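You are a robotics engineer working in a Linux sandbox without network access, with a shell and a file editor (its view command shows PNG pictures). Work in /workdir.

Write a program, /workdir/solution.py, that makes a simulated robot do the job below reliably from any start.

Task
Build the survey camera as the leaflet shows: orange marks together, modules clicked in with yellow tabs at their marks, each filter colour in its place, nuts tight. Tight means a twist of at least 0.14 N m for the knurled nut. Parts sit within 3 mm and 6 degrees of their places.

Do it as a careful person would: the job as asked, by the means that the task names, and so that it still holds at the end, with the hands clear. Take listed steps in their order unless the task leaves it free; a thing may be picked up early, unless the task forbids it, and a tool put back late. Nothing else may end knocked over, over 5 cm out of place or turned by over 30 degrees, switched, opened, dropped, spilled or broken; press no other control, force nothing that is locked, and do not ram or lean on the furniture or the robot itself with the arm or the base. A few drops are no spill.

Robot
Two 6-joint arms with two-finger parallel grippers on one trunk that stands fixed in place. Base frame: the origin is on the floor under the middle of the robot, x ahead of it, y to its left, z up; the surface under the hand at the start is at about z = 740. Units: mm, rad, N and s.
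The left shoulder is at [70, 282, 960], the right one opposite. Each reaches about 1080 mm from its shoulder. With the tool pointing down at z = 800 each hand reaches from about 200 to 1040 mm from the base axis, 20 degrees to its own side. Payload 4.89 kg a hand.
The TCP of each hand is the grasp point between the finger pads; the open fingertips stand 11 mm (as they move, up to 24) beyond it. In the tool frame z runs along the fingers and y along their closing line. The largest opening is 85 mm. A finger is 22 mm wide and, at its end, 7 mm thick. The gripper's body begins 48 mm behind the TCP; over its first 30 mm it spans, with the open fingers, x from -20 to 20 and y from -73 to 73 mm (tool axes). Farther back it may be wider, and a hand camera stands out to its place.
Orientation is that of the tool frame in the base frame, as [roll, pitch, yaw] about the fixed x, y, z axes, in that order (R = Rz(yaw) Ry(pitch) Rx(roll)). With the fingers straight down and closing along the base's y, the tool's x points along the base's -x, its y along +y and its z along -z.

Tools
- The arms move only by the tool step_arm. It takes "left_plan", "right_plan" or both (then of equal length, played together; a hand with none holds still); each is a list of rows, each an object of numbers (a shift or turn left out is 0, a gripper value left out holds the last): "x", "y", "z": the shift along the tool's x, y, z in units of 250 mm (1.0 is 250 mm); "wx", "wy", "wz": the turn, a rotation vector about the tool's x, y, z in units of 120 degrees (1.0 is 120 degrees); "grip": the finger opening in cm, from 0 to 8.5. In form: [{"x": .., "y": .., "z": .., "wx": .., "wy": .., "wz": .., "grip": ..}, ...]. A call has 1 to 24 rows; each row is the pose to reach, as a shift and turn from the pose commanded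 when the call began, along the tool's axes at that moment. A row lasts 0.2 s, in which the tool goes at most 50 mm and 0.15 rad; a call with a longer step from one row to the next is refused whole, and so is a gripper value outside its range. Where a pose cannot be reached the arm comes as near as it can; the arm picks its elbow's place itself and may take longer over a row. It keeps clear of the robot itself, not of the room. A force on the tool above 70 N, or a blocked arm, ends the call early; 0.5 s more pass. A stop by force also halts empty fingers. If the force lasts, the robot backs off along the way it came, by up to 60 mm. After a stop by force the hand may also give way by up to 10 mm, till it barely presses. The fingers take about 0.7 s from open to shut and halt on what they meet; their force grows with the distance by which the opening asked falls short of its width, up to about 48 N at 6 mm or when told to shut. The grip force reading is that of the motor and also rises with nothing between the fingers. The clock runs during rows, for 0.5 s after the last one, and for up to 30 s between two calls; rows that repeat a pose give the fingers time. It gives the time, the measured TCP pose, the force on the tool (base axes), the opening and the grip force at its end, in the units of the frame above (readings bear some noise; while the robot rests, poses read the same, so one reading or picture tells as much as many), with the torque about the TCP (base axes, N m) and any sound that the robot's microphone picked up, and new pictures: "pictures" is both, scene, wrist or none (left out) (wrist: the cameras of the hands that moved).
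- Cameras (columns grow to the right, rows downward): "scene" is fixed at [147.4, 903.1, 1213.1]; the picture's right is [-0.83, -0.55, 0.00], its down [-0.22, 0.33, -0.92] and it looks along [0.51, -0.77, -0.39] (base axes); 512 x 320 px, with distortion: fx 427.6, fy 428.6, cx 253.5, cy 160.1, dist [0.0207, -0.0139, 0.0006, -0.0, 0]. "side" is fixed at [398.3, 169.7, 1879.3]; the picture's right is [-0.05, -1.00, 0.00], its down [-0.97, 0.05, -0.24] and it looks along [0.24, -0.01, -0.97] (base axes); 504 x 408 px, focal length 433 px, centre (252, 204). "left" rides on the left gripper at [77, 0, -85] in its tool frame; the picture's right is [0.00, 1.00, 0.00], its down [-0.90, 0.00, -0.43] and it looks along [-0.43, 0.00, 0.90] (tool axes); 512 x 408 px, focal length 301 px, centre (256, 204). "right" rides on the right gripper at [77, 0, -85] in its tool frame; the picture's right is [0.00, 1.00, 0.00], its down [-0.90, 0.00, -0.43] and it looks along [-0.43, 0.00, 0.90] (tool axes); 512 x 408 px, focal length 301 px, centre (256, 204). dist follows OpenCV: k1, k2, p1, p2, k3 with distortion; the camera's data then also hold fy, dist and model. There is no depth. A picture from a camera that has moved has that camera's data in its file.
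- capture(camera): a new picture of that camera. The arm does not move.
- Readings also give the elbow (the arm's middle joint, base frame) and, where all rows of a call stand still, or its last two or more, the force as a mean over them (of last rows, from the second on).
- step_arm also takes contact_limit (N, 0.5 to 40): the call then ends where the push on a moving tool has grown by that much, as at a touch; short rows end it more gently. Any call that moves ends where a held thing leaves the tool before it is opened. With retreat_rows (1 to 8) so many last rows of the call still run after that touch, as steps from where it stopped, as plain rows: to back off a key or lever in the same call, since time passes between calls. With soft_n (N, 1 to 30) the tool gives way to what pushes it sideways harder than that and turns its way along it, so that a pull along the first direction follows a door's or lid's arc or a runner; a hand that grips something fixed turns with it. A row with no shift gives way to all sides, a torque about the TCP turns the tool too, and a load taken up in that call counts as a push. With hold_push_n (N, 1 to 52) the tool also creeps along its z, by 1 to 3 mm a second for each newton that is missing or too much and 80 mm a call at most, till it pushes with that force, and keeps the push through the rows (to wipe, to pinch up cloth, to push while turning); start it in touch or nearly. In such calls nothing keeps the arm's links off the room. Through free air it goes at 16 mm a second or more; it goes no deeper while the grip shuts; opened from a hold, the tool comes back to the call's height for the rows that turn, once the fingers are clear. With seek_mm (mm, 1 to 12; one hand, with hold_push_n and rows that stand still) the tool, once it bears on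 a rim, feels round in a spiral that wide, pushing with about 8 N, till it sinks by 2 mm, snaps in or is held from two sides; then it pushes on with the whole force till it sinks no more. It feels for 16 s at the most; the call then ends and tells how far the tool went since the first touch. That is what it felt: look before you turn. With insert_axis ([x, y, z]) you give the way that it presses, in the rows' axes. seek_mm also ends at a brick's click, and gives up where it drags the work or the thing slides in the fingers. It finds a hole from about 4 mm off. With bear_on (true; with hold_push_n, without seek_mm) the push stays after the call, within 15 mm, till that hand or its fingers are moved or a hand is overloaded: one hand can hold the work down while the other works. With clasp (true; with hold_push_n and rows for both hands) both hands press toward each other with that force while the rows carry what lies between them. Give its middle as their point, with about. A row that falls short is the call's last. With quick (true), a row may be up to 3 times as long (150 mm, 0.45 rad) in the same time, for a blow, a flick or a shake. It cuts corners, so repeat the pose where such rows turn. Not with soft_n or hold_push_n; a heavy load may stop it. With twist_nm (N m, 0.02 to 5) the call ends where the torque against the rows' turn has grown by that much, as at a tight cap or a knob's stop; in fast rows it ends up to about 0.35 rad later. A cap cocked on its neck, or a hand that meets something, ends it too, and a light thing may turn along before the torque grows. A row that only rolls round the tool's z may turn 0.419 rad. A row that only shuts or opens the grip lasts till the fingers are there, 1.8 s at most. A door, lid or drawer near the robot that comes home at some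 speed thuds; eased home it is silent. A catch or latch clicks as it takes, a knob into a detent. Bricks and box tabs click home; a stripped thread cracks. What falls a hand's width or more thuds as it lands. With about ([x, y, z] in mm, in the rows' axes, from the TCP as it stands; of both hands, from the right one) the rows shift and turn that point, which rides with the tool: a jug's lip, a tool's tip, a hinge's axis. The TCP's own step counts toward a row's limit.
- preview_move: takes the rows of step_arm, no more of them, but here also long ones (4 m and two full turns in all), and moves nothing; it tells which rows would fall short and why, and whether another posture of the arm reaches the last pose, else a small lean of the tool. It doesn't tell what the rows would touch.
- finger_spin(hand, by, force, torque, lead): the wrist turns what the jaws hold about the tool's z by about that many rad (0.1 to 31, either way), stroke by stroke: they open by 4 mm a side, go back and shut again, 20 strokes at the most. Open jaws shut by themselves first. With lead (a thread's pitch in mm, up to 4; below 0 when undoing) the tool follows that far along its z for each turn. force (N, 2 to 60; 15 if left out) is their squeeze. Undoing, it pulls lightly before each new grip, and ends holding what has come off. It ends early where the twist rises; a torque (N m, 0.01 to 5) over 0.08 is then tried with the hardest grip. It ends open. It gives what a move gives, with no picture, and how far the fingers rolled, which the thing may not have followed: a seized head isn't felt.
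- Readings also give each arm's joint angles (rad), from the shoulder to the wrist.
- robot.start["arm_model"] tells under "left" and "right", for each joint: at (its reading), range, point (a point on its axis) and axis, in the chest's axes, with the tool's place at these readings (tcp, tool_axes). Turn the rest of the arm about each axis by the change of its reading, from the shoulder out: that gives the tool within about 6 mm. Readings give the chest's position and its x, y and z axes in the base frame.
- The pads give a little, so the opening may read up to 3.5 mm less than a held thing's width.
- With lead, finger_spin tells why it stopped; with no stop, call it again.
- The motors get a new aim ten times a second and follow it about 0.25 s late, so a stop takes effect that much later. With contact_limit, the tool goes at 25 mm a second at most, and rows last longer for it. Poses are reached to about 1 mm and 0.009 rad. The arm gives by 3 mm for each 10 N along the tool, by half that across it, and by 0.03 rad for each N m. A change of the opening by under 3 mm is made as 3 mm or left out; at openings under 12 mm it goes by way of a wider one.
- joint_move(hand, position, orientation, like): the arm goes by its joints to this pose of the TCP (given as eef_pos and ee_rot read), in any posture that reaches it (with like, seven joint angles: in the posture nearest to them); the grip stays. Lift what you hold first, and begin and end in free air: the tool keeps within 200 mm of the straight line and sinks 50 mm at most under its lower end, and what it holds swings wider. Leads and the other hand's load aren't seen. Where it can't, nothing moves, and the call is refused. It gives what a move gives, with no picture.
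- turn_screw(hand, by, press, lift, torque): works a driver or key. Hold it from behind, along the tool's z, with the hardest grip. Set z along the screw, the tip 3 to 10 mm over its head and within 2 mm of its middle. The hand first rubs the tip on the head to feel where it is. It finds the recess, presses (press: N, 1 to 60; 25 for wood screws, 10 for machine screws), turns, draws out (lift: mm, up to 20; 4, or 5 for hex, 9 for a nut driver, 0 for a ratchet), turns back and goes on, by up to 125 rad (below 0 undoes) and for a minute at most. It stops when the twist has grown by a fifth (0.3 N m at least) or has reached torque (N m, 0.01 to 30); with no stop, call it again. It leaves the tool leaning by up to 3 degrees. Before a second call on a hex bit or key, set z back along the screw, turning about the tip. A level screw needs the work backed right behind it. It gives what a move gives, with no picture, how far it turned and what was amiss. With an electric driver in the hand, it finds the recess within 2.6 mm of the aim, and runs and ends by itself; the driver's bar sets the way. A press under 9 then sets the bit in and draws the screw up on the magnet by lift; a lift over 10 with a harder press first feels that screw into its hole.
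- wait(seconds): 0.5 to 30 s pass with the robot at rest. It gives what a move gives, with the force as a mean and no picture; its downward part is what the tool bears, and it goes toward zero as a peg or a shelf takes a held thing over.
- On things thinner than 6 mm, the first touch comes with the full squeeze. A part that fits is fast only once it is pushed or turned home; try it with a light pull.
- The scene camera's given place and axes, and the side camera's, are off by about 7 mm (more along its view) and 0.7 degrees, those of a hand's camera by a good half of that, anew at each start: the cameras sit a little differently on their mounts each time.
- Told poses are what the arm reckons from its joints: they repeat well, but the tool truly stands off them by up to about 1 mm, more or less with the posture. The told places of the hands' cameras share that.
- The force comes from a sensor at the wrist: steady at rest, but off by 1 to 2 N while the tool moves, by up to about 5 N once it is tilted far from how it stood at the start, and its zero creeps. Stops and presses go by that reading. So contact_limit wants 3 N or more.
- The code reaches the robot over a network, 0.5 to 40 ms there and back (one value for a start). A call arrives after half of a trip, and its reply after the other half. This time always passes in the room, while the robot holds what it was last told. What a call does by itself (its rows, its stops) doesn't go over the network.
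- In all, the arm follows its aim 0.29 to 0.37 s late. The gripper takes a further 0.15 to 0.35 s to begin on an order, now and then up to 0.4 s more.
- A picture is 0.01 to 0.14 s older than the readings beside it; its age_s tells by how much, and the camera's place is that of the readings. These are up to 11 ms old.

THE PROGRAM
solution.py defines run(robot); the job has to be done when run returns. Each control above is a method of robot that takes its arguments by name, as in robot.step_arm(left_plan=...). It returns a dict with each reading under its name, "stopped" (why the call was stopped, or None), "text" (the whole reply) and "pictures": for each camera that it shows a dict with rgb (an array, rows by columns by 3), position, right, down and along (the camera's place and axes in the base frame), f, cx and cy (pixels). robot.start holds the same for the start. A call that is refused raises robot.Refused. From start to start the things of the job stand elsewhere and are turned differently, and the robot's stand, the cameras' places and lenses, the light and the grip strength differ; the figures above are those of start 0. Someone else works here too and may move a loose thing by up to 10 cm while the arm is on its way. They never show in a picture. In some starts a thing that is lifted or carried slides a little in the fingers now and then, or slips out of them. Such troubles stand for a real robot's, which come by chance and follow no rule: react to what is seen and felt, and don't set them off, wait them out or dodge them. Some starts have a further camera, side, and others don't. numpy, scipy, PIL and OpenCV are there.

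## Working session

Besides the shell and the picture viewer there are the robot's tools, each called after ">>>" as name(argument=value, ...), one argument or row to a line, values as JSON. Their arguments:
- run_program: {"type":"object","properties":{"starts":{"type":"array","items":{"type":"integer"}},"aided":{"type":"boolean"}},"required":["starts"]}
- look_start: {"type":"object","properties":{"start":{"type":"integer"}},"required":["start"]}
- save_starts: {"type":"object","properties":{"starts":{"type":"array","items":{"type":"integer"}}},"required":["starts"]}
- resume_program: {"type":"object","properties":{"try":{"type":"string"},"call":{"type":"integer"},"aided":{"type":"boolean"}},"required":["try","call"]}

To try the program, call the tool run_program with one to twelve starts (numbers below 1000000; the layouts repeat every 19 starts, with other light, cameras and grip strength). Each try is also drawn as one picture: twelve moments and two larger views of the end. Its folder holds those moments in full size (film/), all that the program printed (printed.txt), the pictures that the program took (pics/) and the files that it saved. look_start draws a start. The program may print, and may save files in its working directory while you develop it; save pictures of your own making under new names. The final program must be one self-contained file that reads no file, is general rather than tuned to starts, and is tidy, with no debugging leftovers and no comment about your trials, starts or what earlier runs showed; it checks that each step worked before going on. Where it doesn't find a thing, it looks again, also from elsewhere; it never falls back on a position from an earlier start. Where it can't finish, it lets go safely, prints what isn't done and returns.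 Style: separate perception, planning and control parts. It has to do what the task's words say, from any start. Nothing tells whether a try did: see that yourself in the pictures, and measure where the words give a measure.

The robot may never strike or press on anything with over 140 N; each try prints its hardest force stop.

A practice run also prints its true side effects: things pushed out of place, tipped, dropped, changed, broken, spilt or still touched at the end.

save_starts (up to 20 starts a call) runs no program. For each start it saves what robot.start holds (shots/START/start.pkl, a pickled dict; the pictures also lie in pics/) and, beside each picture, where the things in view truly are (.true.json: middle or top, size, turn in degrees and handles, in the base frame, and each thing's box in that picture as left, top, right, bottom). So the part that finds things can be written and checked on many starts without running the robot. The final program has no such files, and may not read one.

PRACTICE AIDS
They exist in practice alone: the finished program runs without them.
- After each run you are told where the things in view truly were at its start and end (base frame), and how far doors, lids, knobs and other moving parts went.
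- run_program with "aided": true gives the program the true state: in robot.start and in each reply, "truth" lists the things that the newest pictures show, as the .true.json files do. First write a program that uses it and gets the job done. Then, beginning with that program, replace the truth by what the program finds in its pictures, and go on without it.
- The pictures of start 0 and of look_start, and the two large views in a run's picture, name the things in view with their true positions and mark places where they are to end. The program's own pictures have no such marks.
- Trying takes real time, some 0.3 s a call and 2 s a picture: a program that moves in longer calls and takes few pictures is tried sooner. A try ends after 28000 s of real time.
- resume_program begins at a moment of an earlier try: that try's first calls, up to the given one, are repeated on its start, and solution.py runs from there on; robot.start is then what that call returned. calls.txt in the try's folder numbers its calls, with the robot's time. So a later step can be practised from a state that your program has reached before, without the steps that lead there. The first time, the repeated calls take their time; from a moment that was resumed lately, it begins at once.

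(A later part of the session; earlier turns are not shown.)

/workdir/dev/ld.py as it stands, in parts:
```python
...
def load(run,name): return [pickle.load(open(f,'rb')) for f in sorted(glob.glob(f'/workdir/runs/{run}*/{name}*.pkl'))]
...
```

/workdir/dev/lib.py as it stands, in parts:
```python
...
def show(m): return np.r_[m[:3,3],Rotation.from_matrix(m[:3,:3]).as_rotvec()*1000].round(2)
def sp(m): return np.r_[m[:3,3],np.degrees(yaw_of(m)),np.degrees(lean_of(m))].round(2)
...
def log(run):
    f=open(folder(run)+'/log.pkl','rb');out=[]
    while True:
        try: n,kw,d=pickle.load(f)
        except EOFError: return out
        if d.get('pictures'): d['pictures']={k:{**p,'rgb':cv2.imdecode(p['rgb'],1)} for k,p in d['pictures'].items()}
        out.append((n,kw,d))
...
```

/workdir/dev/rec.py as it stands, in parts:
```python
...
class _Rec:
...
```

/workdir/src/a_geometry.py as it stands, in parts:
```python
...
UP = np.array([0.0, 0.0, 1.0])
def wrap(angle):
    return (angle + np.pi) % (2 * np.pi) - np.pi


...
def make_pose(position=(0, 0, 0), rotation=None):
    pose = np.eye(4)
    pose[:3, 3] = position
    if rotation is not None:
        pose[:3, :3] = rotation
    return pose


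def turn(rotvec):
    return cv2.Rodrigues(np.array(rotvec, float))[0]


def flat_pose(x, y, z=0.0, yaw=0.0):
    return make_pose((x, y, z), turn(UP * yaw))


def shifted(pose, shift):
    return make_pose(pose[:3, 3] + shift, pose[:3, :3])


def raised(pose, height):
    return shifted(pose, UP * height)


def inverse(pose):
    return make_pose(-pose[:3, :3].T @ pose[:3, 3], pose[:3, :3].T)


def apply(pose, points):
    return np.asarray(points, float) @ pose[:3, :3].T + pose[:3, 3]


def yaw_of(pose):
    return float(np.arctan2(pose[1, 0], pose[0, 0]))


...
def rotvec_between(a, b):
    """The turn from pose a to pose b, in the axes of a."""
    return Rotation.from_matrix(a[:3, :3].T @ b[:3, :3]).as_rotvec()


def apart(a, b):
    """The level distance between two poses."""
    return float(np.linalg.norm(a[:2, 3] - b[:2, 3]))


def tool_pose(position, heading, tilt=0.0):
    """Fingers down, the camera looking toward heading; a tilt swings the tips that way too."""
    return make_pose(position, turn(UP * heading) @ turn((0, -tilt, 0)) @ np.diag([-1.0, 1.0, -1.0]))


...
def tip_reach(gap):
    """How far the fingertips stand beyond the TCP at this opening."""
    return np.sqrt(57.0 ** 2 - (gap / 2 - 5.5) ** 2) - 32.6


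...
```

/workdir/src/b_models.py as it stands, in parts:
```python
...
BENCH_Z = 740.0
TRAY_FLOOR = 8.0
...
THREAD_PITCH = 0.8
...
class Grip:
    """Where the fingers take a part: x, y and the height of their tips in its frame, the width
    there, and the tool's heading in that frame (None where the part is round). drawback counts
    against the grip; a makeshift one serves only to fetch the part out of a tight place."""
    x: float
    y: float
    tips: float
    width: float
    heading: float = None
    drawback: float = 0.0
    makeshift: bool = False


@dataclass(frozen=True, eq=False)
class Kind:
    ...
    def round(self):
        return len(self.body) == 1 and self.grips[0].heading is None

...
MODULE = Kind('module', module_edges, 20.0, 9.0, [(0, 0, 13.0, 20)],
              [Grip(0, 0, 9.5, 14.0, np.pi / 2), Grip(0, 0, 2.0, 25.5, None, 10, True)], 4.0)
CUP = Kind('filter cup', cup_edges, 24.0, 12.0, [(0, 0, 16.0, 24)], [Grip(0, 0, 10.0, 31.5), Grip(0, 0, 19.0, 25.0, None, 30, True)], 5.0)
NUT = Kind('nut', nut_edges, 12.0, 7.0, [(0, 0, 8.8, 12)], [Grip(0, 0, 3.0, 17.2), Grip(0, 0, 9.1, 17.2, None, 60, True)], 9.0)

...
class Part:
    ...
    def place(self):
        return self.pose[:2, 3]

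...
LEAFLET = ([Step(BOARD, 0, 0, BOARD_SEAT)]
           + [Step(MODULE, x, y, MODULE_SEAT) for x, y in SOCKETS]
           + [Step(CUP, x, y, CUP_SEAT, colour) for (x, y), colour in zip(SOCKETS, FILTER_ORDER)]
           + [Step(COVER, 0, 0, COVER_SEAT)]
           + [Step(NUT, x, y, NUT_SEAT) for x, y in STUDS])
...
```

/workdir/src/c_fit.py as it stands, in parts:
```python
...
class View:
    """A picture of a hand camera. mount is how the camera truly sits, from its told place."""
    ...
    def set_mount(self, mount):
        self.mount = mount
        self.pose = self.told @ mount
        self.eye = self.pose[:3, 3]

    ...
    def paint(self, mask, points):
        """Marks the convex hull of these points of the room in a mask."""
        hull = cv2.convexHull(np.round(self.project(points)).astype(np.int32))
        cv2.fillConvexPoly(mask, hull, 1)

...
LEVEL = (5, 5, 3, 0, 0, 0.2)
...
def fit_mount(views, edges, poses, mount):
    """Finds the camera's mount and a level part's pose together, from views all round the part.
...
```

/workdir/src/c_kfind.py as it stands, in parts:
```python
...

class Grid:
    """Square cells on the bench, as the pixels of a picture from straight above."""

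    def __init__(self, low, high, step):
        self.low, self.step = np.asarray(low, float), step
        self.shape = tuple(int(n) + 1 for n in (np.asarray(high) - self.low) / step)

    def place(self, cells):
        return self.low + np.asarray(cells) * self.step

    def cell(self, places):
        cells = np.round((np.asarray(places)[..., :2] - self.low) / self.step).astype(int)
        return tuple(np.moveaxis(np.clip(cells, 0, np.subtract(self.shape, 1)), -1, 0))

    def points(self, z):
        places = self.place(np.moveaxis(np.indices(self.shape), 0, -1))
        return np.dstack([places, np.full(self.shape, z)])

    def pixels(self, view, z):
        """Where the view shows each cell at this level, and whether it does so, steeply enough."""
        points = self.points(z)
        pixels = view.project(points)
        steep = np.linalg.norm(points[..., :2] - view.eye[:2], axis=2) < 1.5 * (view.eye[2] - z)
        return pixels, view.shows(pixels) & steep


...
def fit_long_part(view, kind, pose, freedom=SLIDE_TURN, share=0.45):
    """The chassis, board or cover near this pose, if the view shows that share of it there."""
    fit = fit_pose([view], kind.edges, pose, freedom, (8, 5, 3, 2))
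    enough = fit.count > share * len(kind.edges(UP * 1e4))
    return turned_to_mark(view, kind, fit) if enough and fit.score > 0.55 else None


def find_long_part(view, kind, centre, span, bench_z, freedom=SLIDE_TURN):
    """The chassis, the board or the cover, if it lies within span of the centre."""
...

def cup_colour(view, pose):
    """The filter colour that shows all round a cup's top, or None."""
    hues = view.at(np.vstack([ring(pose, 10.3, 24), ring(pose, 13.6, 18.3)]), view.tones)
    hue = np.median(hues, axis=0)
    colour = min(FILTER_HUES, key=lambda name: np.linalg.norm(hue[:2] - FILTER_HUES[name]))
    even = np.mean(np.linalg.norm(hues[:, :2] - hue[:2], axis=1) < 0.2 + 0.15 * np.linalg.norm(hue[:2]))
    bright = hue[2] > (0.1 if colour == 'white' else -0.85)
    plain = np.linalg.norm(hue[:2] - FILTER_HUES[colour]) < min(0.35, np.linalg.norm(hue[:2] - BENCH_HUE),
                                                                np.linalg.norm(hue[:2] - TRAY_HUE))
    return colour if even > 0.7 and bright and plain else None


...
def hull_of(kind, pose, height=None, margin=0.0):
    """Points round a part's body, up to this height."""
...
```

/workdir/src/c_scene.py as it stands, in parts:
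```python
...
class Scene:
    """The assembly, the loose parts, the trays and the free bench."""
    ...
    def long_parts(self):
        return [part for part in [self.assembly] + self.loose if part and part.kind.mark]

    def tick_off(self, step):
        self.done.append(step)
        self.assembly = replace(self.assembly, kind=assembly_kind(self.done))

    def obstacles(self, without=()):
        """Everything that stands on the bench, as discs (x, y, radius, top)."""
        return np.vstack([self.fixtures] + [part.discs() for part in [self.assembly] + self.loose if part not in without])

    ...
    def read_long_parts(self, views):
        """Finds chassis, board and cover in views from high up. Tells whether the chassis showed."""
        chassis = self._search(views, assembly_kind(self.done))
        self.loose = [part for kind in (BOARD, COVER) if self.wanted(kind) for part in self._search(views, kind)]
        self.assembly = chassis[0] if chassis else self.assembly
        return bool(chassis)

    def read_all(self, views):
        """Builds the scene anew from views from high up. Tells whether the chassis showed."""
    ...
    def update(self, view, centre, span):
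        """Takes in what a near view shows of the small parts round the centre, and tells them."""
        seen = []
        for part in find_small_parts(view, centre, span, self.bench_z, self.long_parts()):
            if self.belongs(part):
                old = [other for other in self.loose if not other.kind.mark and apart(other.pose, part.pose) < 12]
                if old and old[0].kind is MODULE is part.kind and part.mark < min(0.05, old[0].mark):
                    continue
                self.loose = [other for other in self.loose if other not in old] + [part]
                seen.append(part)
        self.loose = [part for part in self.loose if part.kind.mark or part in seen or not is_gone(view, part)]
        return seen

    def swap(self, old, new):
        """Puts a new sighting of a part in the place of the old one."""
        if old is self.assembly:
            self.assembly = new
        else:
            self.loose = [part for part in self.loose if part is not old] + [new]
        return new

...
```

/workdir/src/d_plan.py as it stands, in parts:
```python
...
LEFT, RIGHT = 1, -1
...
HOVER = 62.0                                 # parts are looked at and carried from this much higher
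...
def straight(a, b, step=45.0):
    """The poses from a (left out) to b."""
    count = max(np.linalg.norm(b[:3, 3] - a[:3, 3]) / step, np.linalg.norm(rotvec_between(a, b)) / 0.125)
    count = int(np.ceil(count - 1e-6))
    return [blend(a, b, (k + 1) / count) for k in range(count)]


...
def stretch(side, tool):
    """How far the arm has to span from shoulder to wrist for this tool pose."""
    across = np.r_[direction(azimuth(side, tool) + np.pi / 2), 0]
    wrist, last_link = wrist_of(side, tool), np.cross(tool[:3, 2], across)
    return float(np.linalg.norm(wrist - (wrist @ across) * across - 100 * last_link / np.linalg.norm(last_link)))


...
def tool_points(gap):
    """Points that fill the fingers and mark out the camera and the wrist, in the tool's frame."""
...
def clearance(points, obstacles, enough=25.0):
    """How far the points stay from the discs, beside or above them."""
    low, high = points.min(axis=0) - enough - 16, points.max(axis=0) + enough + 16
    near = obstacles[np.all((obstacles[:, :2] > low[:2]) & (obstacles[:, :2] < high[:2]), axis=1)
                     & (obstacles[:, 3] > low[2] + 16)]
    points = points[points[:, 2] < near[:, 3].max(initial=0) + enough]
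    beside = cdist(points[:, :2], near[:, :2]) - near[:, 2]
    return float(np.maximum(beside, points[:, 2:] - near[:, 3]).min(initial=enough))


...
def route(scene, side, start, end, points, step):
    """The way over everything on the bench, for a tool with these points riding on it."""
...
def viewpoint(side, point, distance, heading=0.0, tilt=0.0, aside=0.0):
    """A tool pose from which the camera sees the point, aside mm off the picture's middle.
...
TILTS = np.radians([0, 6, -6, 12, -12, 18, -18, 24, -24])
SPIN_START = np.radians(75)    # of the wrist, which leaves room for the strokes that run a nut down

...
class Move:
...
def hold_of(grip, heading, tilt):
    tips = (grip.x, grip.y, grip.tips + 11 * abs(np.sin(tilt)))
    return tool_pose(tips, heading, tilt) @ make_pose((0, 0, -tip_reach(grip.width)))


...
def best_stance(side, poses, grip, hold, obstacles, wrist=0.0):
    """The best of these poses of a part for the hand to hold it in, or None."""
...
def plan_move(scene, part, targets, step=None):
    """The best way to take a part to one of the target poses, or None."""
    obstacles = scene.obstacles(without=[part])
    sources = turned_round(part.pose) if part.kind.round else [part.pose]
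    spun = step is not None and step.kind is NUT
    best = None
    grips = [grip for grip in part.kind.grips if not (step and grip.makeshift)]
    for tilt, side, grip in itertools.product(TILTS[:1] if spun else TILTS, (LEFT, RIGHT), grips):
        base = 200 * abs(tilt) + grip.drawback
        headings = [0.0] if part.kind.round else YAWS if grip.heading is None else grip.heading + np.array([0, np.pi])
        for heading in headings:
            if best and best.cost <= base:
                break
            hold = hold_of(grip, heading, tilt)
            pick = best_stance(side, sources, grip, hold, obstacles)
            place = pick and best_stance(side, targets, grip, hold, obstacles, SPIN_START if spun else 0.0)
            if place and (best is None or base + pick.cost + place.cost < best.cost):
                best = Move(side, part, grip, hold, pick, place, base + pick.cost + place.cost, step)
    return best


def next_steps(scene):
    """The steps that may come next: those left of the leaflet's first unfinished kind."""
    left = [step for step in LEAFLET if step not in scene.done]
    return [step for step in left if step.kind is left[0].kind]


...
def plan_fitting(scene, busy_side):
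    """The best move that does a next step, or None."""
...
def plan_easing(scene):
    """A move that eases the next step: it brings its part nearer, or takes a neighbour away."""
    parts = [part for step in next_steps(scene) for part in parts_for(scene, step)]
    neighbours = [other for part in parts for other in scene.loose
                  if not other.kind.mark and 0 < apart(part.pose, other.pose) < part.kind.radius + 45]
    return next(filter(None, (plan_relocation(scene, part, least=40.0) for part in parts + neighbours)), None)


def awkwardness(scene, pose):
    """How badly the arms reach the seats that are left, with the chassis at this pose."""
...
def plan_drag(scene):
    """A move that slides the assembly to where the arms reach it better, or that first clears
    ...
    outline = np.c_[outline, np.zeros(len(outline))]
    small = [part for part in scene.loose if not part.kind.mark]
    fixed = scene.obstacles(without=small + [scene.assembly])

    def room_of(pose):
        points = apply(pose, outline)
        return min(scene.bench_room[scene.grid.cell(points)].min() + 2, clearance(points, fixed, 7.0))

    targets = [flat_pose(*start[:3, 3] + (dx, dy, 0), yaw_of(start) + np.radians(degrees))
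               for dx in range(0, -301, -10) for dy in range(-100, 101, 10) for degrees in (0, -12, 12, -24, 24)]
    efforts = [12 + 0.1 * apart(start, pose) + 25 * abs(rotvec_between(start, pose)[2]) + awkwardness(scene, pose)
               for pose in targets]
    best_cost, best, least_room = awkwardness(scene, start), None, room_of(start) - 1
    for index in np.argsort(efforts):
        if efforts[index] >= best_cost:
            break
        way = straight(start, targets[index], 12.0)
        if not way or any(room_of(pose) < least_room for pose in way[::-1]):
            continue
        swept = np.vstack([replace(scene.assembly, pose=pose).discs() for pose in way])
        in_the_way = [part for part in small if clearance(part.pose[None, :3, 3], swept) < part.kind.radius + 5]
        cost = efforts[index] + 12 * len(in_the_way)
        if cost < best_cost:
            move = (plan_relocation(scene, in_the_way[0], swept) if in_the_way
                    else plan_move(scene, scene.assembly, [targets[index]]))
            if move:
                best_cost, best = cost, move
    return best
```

View /workdir/v/b.png

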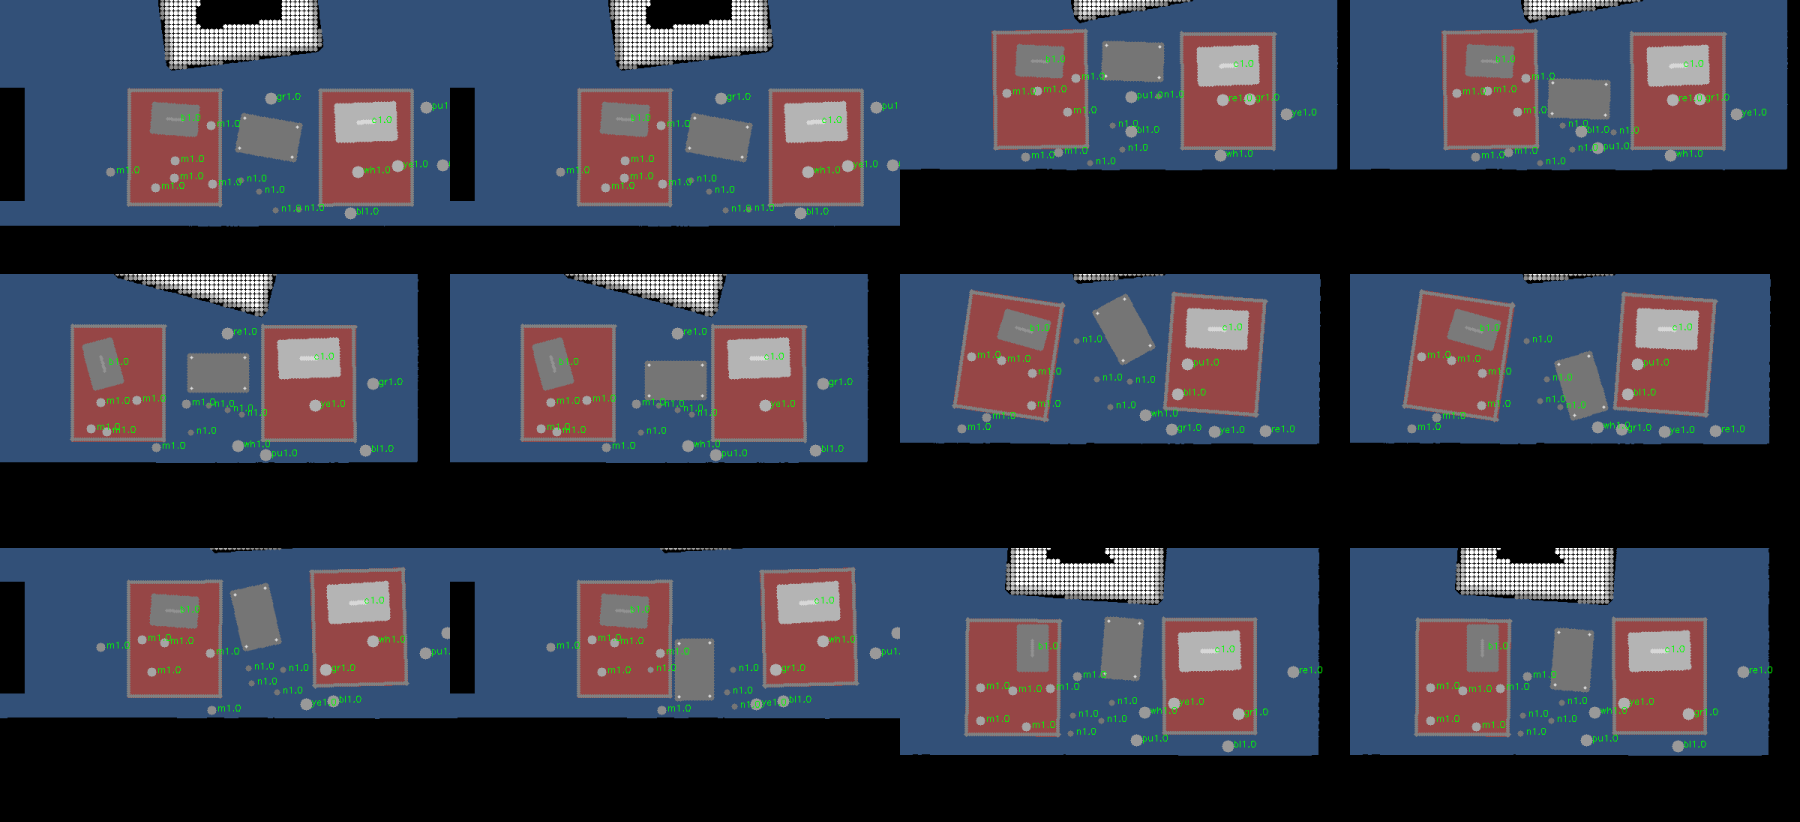

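```bash
cd /workdir; python3 - <<'E'
p='src/b_models.py';s=open(p).read()
s=s.replace('''drawback counts
    against the grip; a makeshift one serves only to fetch the part out of a tight place."""''','''drawback counts
    against the grip. A makeshift one serves only to fetch the part out of a tight place, for
    which the fingers may stand aside of its middle."""''')
s=s.replace("    makeshift: bool = False\n","    makeshift: bool = False\n    aside: float = 0.0\n")
s=s.replace("[Grip(0, 0, 9.5, 14.0, np.pi / 2), Grip(0, 0, 2.0, 25.5, None, 10, True)], 4.0)","[Grip(0, 0, 9.5, 14.0, np.pi / 2)] + [Grip(0, 0, 2.0, 25.5, None, 10, True, x) for x in (-4, 4)], 4.0)")
s=s.replace("[Grip(0, 0, 3.0, 17.2), Grip(0, 0, 9.1, 17.2, None, 60, True)], 9.0)","\n           [Grip(0, 0, 3.0, 17.2), Grip(0, 0, 9.1, 17.2, None, 90, True)]\n           + [Grip(0, 0, 3.0, 17.2, None, 10, True, x) for x in (-5, 5)], 9.0)").replace("12)], \n","12)],\n")
open(p,'w').write(s)

p='src/d_plan.py';s=open(p).read()
s=s.replace("make_pose((0, 0, -tip_reach(grip.width)))","make_pose((grip.aside, 0, -tip_reach(grip.width)))")
s=s.replace('''    spun = step is not None and step.kind is NUT
''','''    seated = step.kind if step else None
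''').replace("TILTS[:1] if spun else TILTS","TILTS[:{NUT: 1, MODULE: 5}.get(seated)]").replace("SPIN_START if spun else 0.0","SPIN_START * (seated is NUT)")
s=s.replace('''def next_steps(scene):''','''def amended(scene, move, part):
    """The move, for its part as seen anew; None if that asks for a new plan."""
    yaw = yaw_of(move.pick.pose if part.kind.round else part.pose)
    pose = flat_pose(*part.pose[:3, 3], yaw)
    alike = apart(pose, move.pick.pose) < 10 and abs(wrap(yaw - yaw_of(move.pick.pose))) < 0.35
    pick = alike and best_stance(move.side, [pose], move.grip, move.hold, scene.obstacles(without=[part]))
    return replace(move, part=part, pick=pick) if pick else None


def peek_pose(side, kind, target):
    """Where a hand that brings a part to this tool pose sees the assembly past the part."""
    if kind.mark is None:
        return raised(target, HOVER)
    return min((raised(target, HOVER + 40) @ make_pose((0, y, 0)) for y in (-145, 145)), key=lambda tool: stretch(side, tool))


def next_steps(scene):''')
s=s.replace('''    def room_of(pose):
        points = apply(pose, outline)
        return min(scene.bench_room[scene.grid.cell(points)].min() + 2, clearance(points, fixed, 7.0))
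''','''    def room_of(pose):
        points = apply(pose, outline)
        return min(scene.bench_room[scene.grid.cell(points)].min() + 2, clearance(points, fixed))
''').replace("room_of(start) - 1","min(room_of(start), 8.0) - 1")
s=s.replace("< part.kind.radius + 5]\n        cost = efforts[index] + 12 * len(in_the_way)\n","< part.kind.radius + 8]\n        cost = efforts[index] + 12 * len(in_the_way) + max(20 - room_of(way[-1]), 0)\n")
s=s.replace("    targets = [flat_pose(*start","    best_cost, best = awkwardness(scene, start), None\n    if best_cost < DRAG_EFFORT:\n        return None\n    targets = [flat_pose(*start")
s=s.replace("    best_cost, best, least_room = awkwardness(scene, start), None, min(room_of(start), 8.0) - 1\n","    least_room = min(room_of(start), 8.0) - 1\n")
s=s.replace("efforts = [12 + 0.1","efforts = [DRAG_EFFORT + 0.1").replace("SPIN_START = np","DRAG_EFFORT = 20.0\nSPIN_START = np")
s=s.replace("if clearance(part.pose[None, :3, 3], swept) <","if clearance(part.pose[None, :3, 3], swept, 50.0) <")
s=s.replace("np.maximum(beside, points[:, 2:] - near[:, 3])","np.maximum(beside, points[:, 2:] - near[:, 3])")
open(p,'w').write(s)

p='src/c_scene.py';s=open(p).read()
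s=s.replace('''                if old and old[0].kind is MODULE is part.kind and part.mark < min(0.05, old[0].mark):
                    continue
''','')
open(p,'w').write(s)

p='src/c_kfind.py';s=open(p).read()
s=s.replace('''def cup_colour(view, pose):''','''def refind_long_part(view, part, bench_z):
    """A chassis, board or cover seen anew, where it was or near by; None if it doesn't show."""
    seen = fit_long_part(view, part.kind, part.pose, share=0.35)
    if seen is None or seen.score < 0.7:
        found = [seen, find_long_part(view, part.kind, part.place, 115, bench_z)]
        seen = max(filter(None, found), key=lambda other: other.score, default=None)
    if seen is None or seen.mark > PLAIN_MARK:
        return seen
    same_place = apart(seen.pose, part.pose) < 10
    same_way = abs(wrap(yaw_of(seen.pose) - yaw_of(part.pose))) < np.pi / 2
    return replace(seen, pose=seen.pose @ flat_pose(0, 0, 0, 0 if same_way else np.pi), mark=part.mark * same_place)


def cup_colour(view, pose):''').replace('''

class Grid:''','''
PLAIN_MARK = 0.25    # an orange mark that shows this plainly is beyond doubt
PLAIN_TAB = 0.08


class Grid:''',1)
open(p,'w').write(s)
E
cat > src/f_control.py <<'E'


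# ======================================================================================
# Control: one arm with its gripper and camera
# ======================================================================================


class Setback(Exception):
    """Something didn't go as planned; it may be tried again."""


class Hand:
    """Moves one tool through poses of the base frame. aim is the pose last commanded; load is the
    part in the fingers, with its pose in the tool's frame."""

    def __init__(self, robot, name):
        self.robot, self.name = robot, name
        self.side = LEFT if name == 'left' else RIGHT
        self.reply = robot.start
        self.aim = self.pose
        self.mount = np.eye(4)
        self.load = None
        self.heard = ''

    def reading(self, key):
        return self.reply[f'{self.name}_{key}']

    @property
    def pose(self):
        return make_pose(self.reading('eef_pos'), Rotation.from_euler('xyz', self.reading('ee_rot')).as_matrix())

    @property
    def gap(self):
        return float(self.reading('finger_gap'))

    @property
    def twist(self):
        """The torque against a turn about the tool's z."""
        return float(-self.pose[:3, 2] @ self.reading('moment'))

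    @property
    def load_z(self):
        return (self.pose @ self.load.pose)[2, 3]

    def look(self):
        return View(self.robot.capture(camera=self.name)['pictures'][self.name], self.gap, self.mount)

    def _rows(self, poses, gap):
        rows = []
        for pose in poses:
            shift = apply(inverse(self.aim), pose[:3, 3]) / 250
            spin = rotvec_between(self.aim, pose) / np.radians(120)
            rows.append(dict(zip(('x', 'y', 'z', 'wx', 'wy', 'wz'), map(float, (*shift, *spin)))))
            if gap is not None:
                rows[-1]['grip'] = float(np.clip(gap, 0, 85)) / 10
        return rows

    def _take_in(self, reply, aim=None):
        self.reply = reply
        self.heard += str(reply.get('heard', ''))
        astray = aim is None or reply['stopped'] or np.linalg.norm(aim[:3, 3] - self.pose[:3, 3]) > 3
        self.aim = self.pose if astray else aim
        return reply['stopped']

    def follow(self, poses, gap=None, **options):
        """Plays one row for each pose. Tells why the arm stopped early, or None."""
        for first in range(0, len(poses), 24):
            batch = poses[first:first + 24]
            reply = self.robot.step_arm(**{self.name + '_plan': self._rows(batch, gap)}, **options)
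            if self._take_in(reply, None if 'hold_push_n' in options else batch[-1]):
                return reply['stopped']
        return None

    def glide(self, target, step=45.0, **options):
        return self.follow(straight(self.aim, target, step) + [target], **options)

    def set_gap(self, gap):
        return self.follow([self.aim], gap)

    def align(self, target, tolerance=0.3):
        """Corrects the aim till the fingertips truly stand as at target."""
        tips = (0, 0, 28.0)
        for _ in range(4):
            miss = apply(target, tips) - apply(self.pose, tips)
            spin = rotvec_between(self.pose, target)
            if np.linalg.norm(miss[:2]) < tolerance and abs(miss[2]) < 0.8 and np.linalg.norm(spin) < 0.008:
                break
            self.follow([shifted(self.aim, 0.7 * miss) @ make_pose(rotation=turn(0.5 * spin))] * 2)

    def sink(self, z, step, limit):
        """Goes straight down till the TCP is at z. Tells whether it touched something first."""
        return bool(self.glide(raised(self.aim, z - self.pose[2, 3]), step, contact_limit=limit))

    def rise(self, height=HOVER):
        return self.glide(raised(self.aim, height), 15.0)

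    def press(self, force, **options):
        """Pushes straight down."""
        down = [float(value) for value in -self.aim[2, :3]]
        leaning = {'insert_axis': down} if down[2] < 0.999 else {}
        return self.follow([self.aim] * 3, hold_push_n=force, **leaning, **options)

    def spin(self, angle):
        """Runs the nut in the fingers along its thread. Tells how far they rolled, and why they stopped."""
        stopped = self._take_in(self.robot.finger_spin(
            hand=self.name, by=angle, force=15, torque=0.07, lead=float(np.sign(angle) * THREAD_PITCH)))
        return abs(float(self.reply.get('fingers rolled', 0.0))), stopped
E
cat > src/g_job.py <<'E'


# ======================================================================================
# Control: looking, and moving parts about
# ======================================================================================

PARKED = np.array([450.0, 480.0, 1000.0])    # the left hand; the right one mirrors it
SURVEY = [(600, 150), (780, 150), (780, 450), (600, 450)]
SURVEY_Z = 1055.0
# Viewpoints on a part: the camera's distance, heading and tilt (degrees), and how far aside it looks.
CALIBRATION = [(230, 0, 0, 0), (190, 55, 0, -55), (240, 35, 28, 40), (240, -35, 28, -40), (280, -55, 0, 90)]
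SECOND_LOOKS = [(240, 0, 0, 0), (330, 35, 0, 130), (330, -35, 0, -130), (220, 0, 25, 0)]


class Handler:
    """Works with one hand at a time while the other is parked."""

    def __init__(self, robot):
        self.hands = {LEFT: Hand(robot, 'left'), RIGHT: Hand(robot, 'right')}
        self.hand = self.hands[RIGHT]
        self.scene = Scene()

    def use(self, side):
        if side != self.hand.side:
            self.park()
            self.hand = self.hands[side]

    def park(self):
        self.travel(tool_pose(PARKED * (1, self.hand.side, 1), 0.0))

    def travel(self, target, gap=None):
        hand = self.hand
        points = tool_points(round(max(hand.gap, gap or 0)))
        if hand.load:
            points = np.vstack([points, hull_of(hand.load.kind, hand.load.pose)])
        stopped = hand.follow(route(self.scene, hand.side, hand.aim, target, points, 28.0 if hand.load else 45.0), gap)
        self.check_load()
        if stopped:
            raise Setback(f'the {hand.name} arm stopped on its way: {stopped}')

    def check_load(self):
        hand = self.hand
        if hand.load and hand.gap < 3.0:
            name, hand.load = hand.load.name, None
            raise Setback(f'the {name} slipped from the fingers')

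    def look(self):
        view = self.hand.look()
        if self.hand.load:
            view.paint(view.hidden, hull_of(self.hand.load.kind, view.tool @ self.hand.load.pose, margin=2.5))
        return view

    def look_at(self, part, distance, heading, tilt, aside):
        point = part.pose[:3, 3] + UP * part.kind.face
        self.travel(viewpoint(self.hand.side, point, distance, np.radians(heading), np.radians(tilt), aside),
                    None if self.hand.load else 85.0)
        return self.look()

    def survey(self, shift=(0, 0)):
        """Pictures of the whole bench from high up, for each hand."""
        views = {}
        for side in (-self.hand.side, self.hand.side):
            self.use(side)
            views[side] = []
            for x, y in SURVEY:
                self.travel(tool_pose((x + shift[0], side * (y + shift[1]), SURVEY_Z), 0.0), 85.0)
                views[side].append(self.look())
        return views

    def calibrate(self, side):
        """Finds how a hand's camera sits, from views round a long part. Tells the bench's height."""
        self.use(side)
        for part in sorted(self.scene.long_parts(), key=lambda part: -side * part.place[1]):
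            views = [self.look_at(part, *stand) for stand in CALIBRATION]
            seen = {view: find_long_part(view, part.kind, part.place, 25, BENCH_Z, LEVEL) for view in views}
            views = [view for view in views if seen[view]]
            if len(views) >= 4:
                mount, fit = fit_mount(views, part.kind.edges, [seen[view].pose for view in views], np.eye(4))
                if fit.score > 0.5:
                    self.hand.mount = mount
                    return fit.pose[2, 3] - TRAY_FLOOR * (fit.pose[2, 3] > BENCH_Z + TRAY_FLOOR / 2)
        raise Setback(f'the {self.hand.name} camera could not be calibrated')

    def sight(self, part, here=True):
        """Finds a part anew: from where the hand stands if here, and else from other viewpoints."""
        for stand in [None] * here + SECOND_LOOKS:
            view = self.look() if stand is None else self.look_at(part, *stand)
            if part.kind.mark:
                seen = refind_long_part(view, part, self.scene.bench_z)
                part = self.scene.swap(part, seen) if seen else part
                if seen and seen.mark > PLAIN_MARK:
                    return seen
            else:
                known = [other.place for other in self.scene.loose if other is not part]
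                seen = [other for other in self.scene.update(view, part.place, 70 if stand is None else 135)
                        if other.name == part.name and np.linalg.norm(np.reshape(known, (-1, 2)) - other.place, axis=1).min(initial=99) > 10]
                if seen:
                    self.scene.loose = [other for other in self.scene.loose if other is not part]
                    return min(seen, key=lambda other: apart(other.pose, part.pose))
        self.scene.loose = [other for other in self.scene.loose if other is not part]
        raise Setback(f'the {part.name} is not where it was')

    def grip(self, move):
        """Looks at the part from over it and closes the fingers on it. Gives the move as amended."""
        self.use(move.side)
        hand, name = self.hand, move.part.name
        self.travel(raised(move.pick.pose @ move.hold, HOVER), move.pick.gap)
        part = self.sight(move.part)
        move = amended(self.scene, move, part)
        if move is None or (part.kind is MODULE and move.step and part.mark < PLAIN_TAB):
            raise Setback(f'the {name} lies otherwise than planned')
        tool = move.pick.pose @ move.hold
        self.travel(raised(tool, HOVER), move.pick.gap)
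        hand.align(raised(tool, HOVER), 0.6)
        if hand.sink(tool[2, 3], 5.0, 6.0):
            raise Setback(f'the fingers met something on their way down to the {name}')
        hand.align(tool, 0.8)
        miss = apply(inverse(hand.pose) @ tool, (0, 0, 24.0)) - (0, 0, 24.0)
        hand.set_gap(0.0)
        if not -4.0 < hand.gap - move.grip.width < 2.5:
            hand.set_gap(move.pick.gap)
            raise Setback(f'the fingers did not close on the {name}')
        hand.load = replace(part, pose=shifted(inverse(move.hold), miss * (1, 0, 1)))
        return move

    def take(self, move):
        move = self.grip(move)
        self.scene.loose.remove(move.part)
        self.hand.look()
        self.hand.rise()
        self.check_load()
        return move

    def release(self, gap):
        self.hand.set_gap(gap)
        self.hand.load = None
        self.hand.rise()

    def set_down(self, stance):
        """Stands the part in the fingers on the bench or a tray."""
        hand, part = self.hand, self.hand.load
        tool = stance.pose @ inverse(part.pose)
        self.travel(raised(tool, HOVER))
        if not hand.sink(tool[2, 3] + 6, 5.0, 6.0):
            hand.sink(tool[2, 3] - 6, 2.0, 4.0)
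        self.check_load()
        if hand.load_z > stance.pose[2, 3] + 8:
            raise Setback(f'the place for the {part.name} is not free')
        self.release(stance.gap)
        self.scene.loose.append(replace(part, pose=stance.pose))

    def relocate(self, move):
        self.set_down(self.take(move).place)

    def drag(self, move):
        """Slides the assembly over the bench."""
        move = self.grip(move)
        hand = self.hand
        stopped = hand.glide(raised(move.place.pose @ move.hold, 0.5), 5.0, contact_limit=10.0)
        pose = hand.pose @ hand.load.pose
        self.release(move.place.gap)
        self.scene.assembly = replace(move.part, pose=flat_pose(*pose[:2, 3], self.scene.bench_z, yaw_of(pose)))
        self.sight(self.scene.assembly, here=False)
        if stopped:
            raise Setback('the chassis met something on its way')


# ======================================================================================
# Control: the job
# ======================================================================================

CLICK_FORCES = (25.0, 38.0, 50.0)
NUT_ENGAGED = 4.9      # a nut that has dropped onto its thread stands this far over its seat
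TIGHT = 0.14           # N m
TIGHTENING = 0.22


class Builder(Handler):
    """Follows the leaflet."""

    def begin(self):
        views = self.survey()
        if not self.scene.read_long_parts(views[LEFT] + views[RIGHT]):
            raise Setback('the chassis was not found')
        self.scene.bench_z = float(np.mean([self.calibrate(side) for side in (self.hand.side, -self.hand.side)]))
        for side, hand in self.hands.items():
            for view in views[side]:
                view.set_mount(hand.mount)
        self.scene.read_all(views[LEFT] + views[RIGHT])
        self.sight(self.scene.assembly, here=False)

    def advance(self):
        """Does the next step of the leaflet, or what makes way for it."""
        scene = self.scene
        move = plan_drag(scene) if not scene.done else None
        move = move or plan_fitting(scene, self.hand.side) or plan_drag(scene) or plan_easing(scene)
        if move is None:
            raise Setback(f'no {next_steps(scene)[0].kind.name} can be brought to its place')
        if move.step:
            self.fit(move)
        elif move.part is scene.assembly:
            self.drag(move)
        else:
            self.relocate(move)

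    def fit(self, move):
        seat = inverse(self.scene.assembly.pose) @ move.place.pose
        move = self.take(move)
        hand, step = self.hand, move.step
        self.travel(peek_pose(move.side, step.kind, move.place.pose @ move.hold))
        seat = self.sight(self.scene.assembly).pose @ seat
        self.insert(step, seat)
        if step.kind is NUT:
            self.screw_on(step, seat)
        self.release(move.place.gap)
        self.scene.tick_off(step)
        self.look()

    def insert(self, step, seat):
        hand = self.hand
        tool = seat @ inverse(hand.load.pose)
        self.travel(raised(tool, HOVER))
        hand.align(raised(tool, HOVER), 0.6)
        if hand.sink(tool[2, 3] + step.kind.entry + 3, 5.0, 6.0):
            raise Setback(f'the {step.name} met something on its way down')
        hand.align(raised(tool, step.kind.entry + 3))
        hand.sink(tool[2, 3] - 4, 2.0, 4.0)
        hand.press(6.0 if step.kind is NUT else 10.0)
        self.check_load()
        entered = {NUT: NUT_ENGAGED + 1.6, MODULE: 3.0}.get(step.kind, 1.5)
        if hand.load_z - seat[2, 3] > entered:
            hand.press(10.0, seek_mm=4)
        if hand.load_z - seat[2, 3] > entered:
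            raise Setback(f'the {step.name} did not go in')
        if step.kind is MODULE:
            hand.heard = ''
            for force in CLICK_FORCES:
                hand.press(force)
                if 'snap' in hand.heard:
                    return
            raise Setback(f'the {step.name} did not click')

    def screw_on(self, step, seat):
        hand, rolled = self.hand, 0.0
        start = hand.pose
        for _ in range(4):
            angle, stopped = hand.spin(20.0)
            rolled += angle
            hand.glide(make_pose(hand.aim[:3, 3], start[:3, :3]))
            if stopped:
                break
        hand.set_gap(0.0)
        hand.press(18.0)
        slack = hand.twist
        hand.follow([hand.aim @ make_pose(rotation=turn((0, 0, 0.03 * k))) for k in range(1, 25)] , twist_nm=TIGHTENING)
        if hand.twist - slack < TIGHT:
            print('not tight', hand.twist - slack)

    def recover(self):
        hand = self.hand
        hand.rise()
        if hand.load:
            raise RuntimeError('stop')

    def build(self):
        self.begin()
        for _ in range(60):
            if len(self.scene.done) == len(LEAFLET):
                break
            try:
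                self.advance()
            except Setback as setback:
                print(setback)
                self.recover()
        self.park()
E
cat > dev/dbg.py <<'E'

# ---- development tracing ----
def _trace(cls,name,before=None,after=None):
    f=getattr(cls,name)
    def g(self,*a,**k):
        h=getattr(self,'hand',self)
        if before: print(f'#{h.robot.n} t{h.reply["clock"]:.0f}',name,before(self,*a,**k),flush=True)
        r=f(self,*a,**k);h=getattr(self,'hand',self)
        if after: print(f'#{h.robot.n}  ',name,'->',after(self,r,*a,**k),flush=True)
        return r
    setattr(cls,name,g)
def _mv(s,m): return f"{'L' if m.side>0 else 'R'} {m.part.name} {sp(m.pick.pose)[:4]} -> {m.step.name if m.step else sp(m.place.pose)[:4]} cost {m.cost:.0f} tilt {np.degrees(np.arccos(-m.hold[2,2])):.0f} w{m.grip.width} gaps {m.pick.gap} {m.place.gap}"
for _n in ('fit','drag','relocate'): _trace(Builder,_n,_mv)
_trace(Builder,'sight',None,lambda s,r,p,**k:f'{r.name} {sp(r.pose)[:4]} d{apart(r.pose,p.pose):.1f} s{r.score:.2f} m{r.mark:.2f}')
_trace(Builder,'calibrate',None,lambda s,r,side:f'{show(s.hand.mount)} z {r:.2f}')
_trace(Builder,'begin',None,lambda s,r:[(p.name[:3],*p.place.round().astype(int).tolist()) for p in s.scene.loose])
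_trace(Builder,'grip',None,lambda s,r,m:f'gap {s.hand.gap}')
def _st(s,r,*a,**k): return f"{a} {k} z {s.load_z if s.load else 0:.1f} F {s.reading('force')} M {s.reading('moment')} gap {s.gap} {s.reply.get('heard','')} {r}"
for _n in ('press','spin'): _trace(Hand,_n,None,_st)
_trace(Builder,'insert',lambda s,st,seat:f'seat z {seat[2,3]:.1f}')
_trace(Builder,'screw_on',None,lambda s,r,*a:_st(s.hand,s.hand.reply['stopped']))
E
cat > dev/r1.py <<'E'
def run(robot):
    b=Builder(_Rec(robot))
    try: b.build()
    except Exception: print(_tb.format_exc()[-700:])
    print('DONE',len(b.scene.done),b.hand.reply['clock'])
E
dev/mk.sh dev/dbg.py dev/r1.py; cd dev; python3 tp.py 21 22 23 24 | cut -c1-170; python3 - <<'E'
from lib import *
for n,kw,d in log('7_0')+log('8_0'):
    if 'snap' in d.get('text',''): print({k:v for k,v in d.items() if not k.startswith(('left','right','pict','truth','text'))})
E
```

```text
== start 21 [917.11 -20.11 740.5   87.88   0.  ] 4002.8025906903786
  5.1s -1 nut [823. -88.] -> [ 728.  -102.   740.5   15.     0. ] cost 0=0+0 tilt 0 gaps 30.2 30.2
  4.7s 1 purple filter cup [823. -15.] -> [686.  -60.  740.5 -30.    0. ] cost 1=1+0 tilt 0 gaps 44.5 44.5
  3.5s -1 chassis [917. -20.] -> [817.11 -10.11 740.5   87.88   0.  ] cost 0=0+0 tilt 0 gaps 22.0 22.0
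  0.1s 1 module [831. 316.] -> module at (-46, -25) cost 61=11+29 tilt 6 gaps 27.0 21.0
  0.2s 1 module [673. 178.] -> [742.  150.  748.5  63.5   0. ] cost 26=16+0 tilt 0 gaps 38.5 38.5
  0.0s -1 cover [ 906. -274.] -> cover at (0, 0) cost 45=8+37 tilt 0 gaps 27.5 27.5
== start 22 [817.34  19.24 740.5  -89.56   0.  ] 30.77014067631812
  0.2s 1 module [619. 183.] -> [616.   122.   740.5  -57.91   0.  ] cost 25=15+0 tilt 0 gaps 38.5 38.5
  0.4s -1 green filter cup [ 788. -393.] -> green filter cup at (-46, 25) cost 25=1+4 tilt 6 gaps 44.5 44.5
  0.4s -1 red filter cup [923.  -7.] -> red filter cup at (0, 25) cost 67=5+20 tilt 12 gaps 44.5 44.5
== start 23 [932.8    3.71 740.5   28.64   0.  ] 5924.13941818828
  5.5s 1 nut [795. -11.] -> [742.   94.  740.5 -15.    0. ] cost 1=1+0 tilt 0 gaps 30.2 30.2
  4.7s 1 white filter cup [704. -54.] -> [672.  -60.  740.5 -30.    0. ] cost 0=0+0 tilt 0 gaps 44.5 44.5
  2.4s 1 chassis [933.   4.] -> [782.8  -16.29 740.5   16.64   0.  ] cost 2=2+0 tilt 0 gaps 22.0 22.0
  0.2s 1 module [850. 330.] -> module at (-46, 25) cost 47=10+37 tilt 0 gaps 27.0 27.0
  0.1s 1 module [668. 436.] -> module at (46, 25) cost 48=5+44 tilt 0 gaps 27.0 27.0
  0.1s 1 module [731. 251.] -> module at (-46, -25) cost 55=18+37 tilt 0 gaps 21.0 27.0
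  0.0s 1 module [859. 410.] -> module at (0, -25) cost 45=41+4 tilt 0 gaps 27.0 27.0
  0.1s 1 module [699. 370.] -> [658.   178.   740.5  -33.27   0.  ] cost 23=13+1 tilt 0 gaps 38.5 38.5
  0.2s -1 nut [726.  40.] -> nut at (71, -41) cost 58=33+25 tilt 0 gaps 30.2 30.2
== start 24 [ 896.23  -81.    740.5  -167.64    0.  ] 2237.6432051426164
  3.9s -1 nut [760. -63.] -> [756.   66.  748.5  30.    0. ] cost 1=0+0 tilt 0 gaps 30.2 30.2
  3.0s -1 nut [721. -71.] -> [ 658.  -158.   740.5   15.     0. ] cost 0=0+0 tilt 0 gaps 30.2 30.2
  1.0s -1 chassis [896. -81.] -> [ 746.23  -61.    740.5  -179.64    0.  ] cost 2=0+1 tilt 0 gaps 22.0 22.0
  0.2s 1 module [827. 161.] -> module at (-46, -25) cost 48=6+43 tilt 0 gaps 27.0 27.0
  0.1s 1 module [801.  40.] -> module at (46, -25) cost 75=21+33 tilt 6 gaps 27.0 21.0
{'stopped': None, 'clock': 87.7, 'chest position': [-1.0, -0.1, 960.2], 'chest axes': [[1.0, 0.0, 0.0012], [0.0, 1.0, -0.0001], [-0.0012, 0.0001, 1.0]], 'heard': 'snap'}
```

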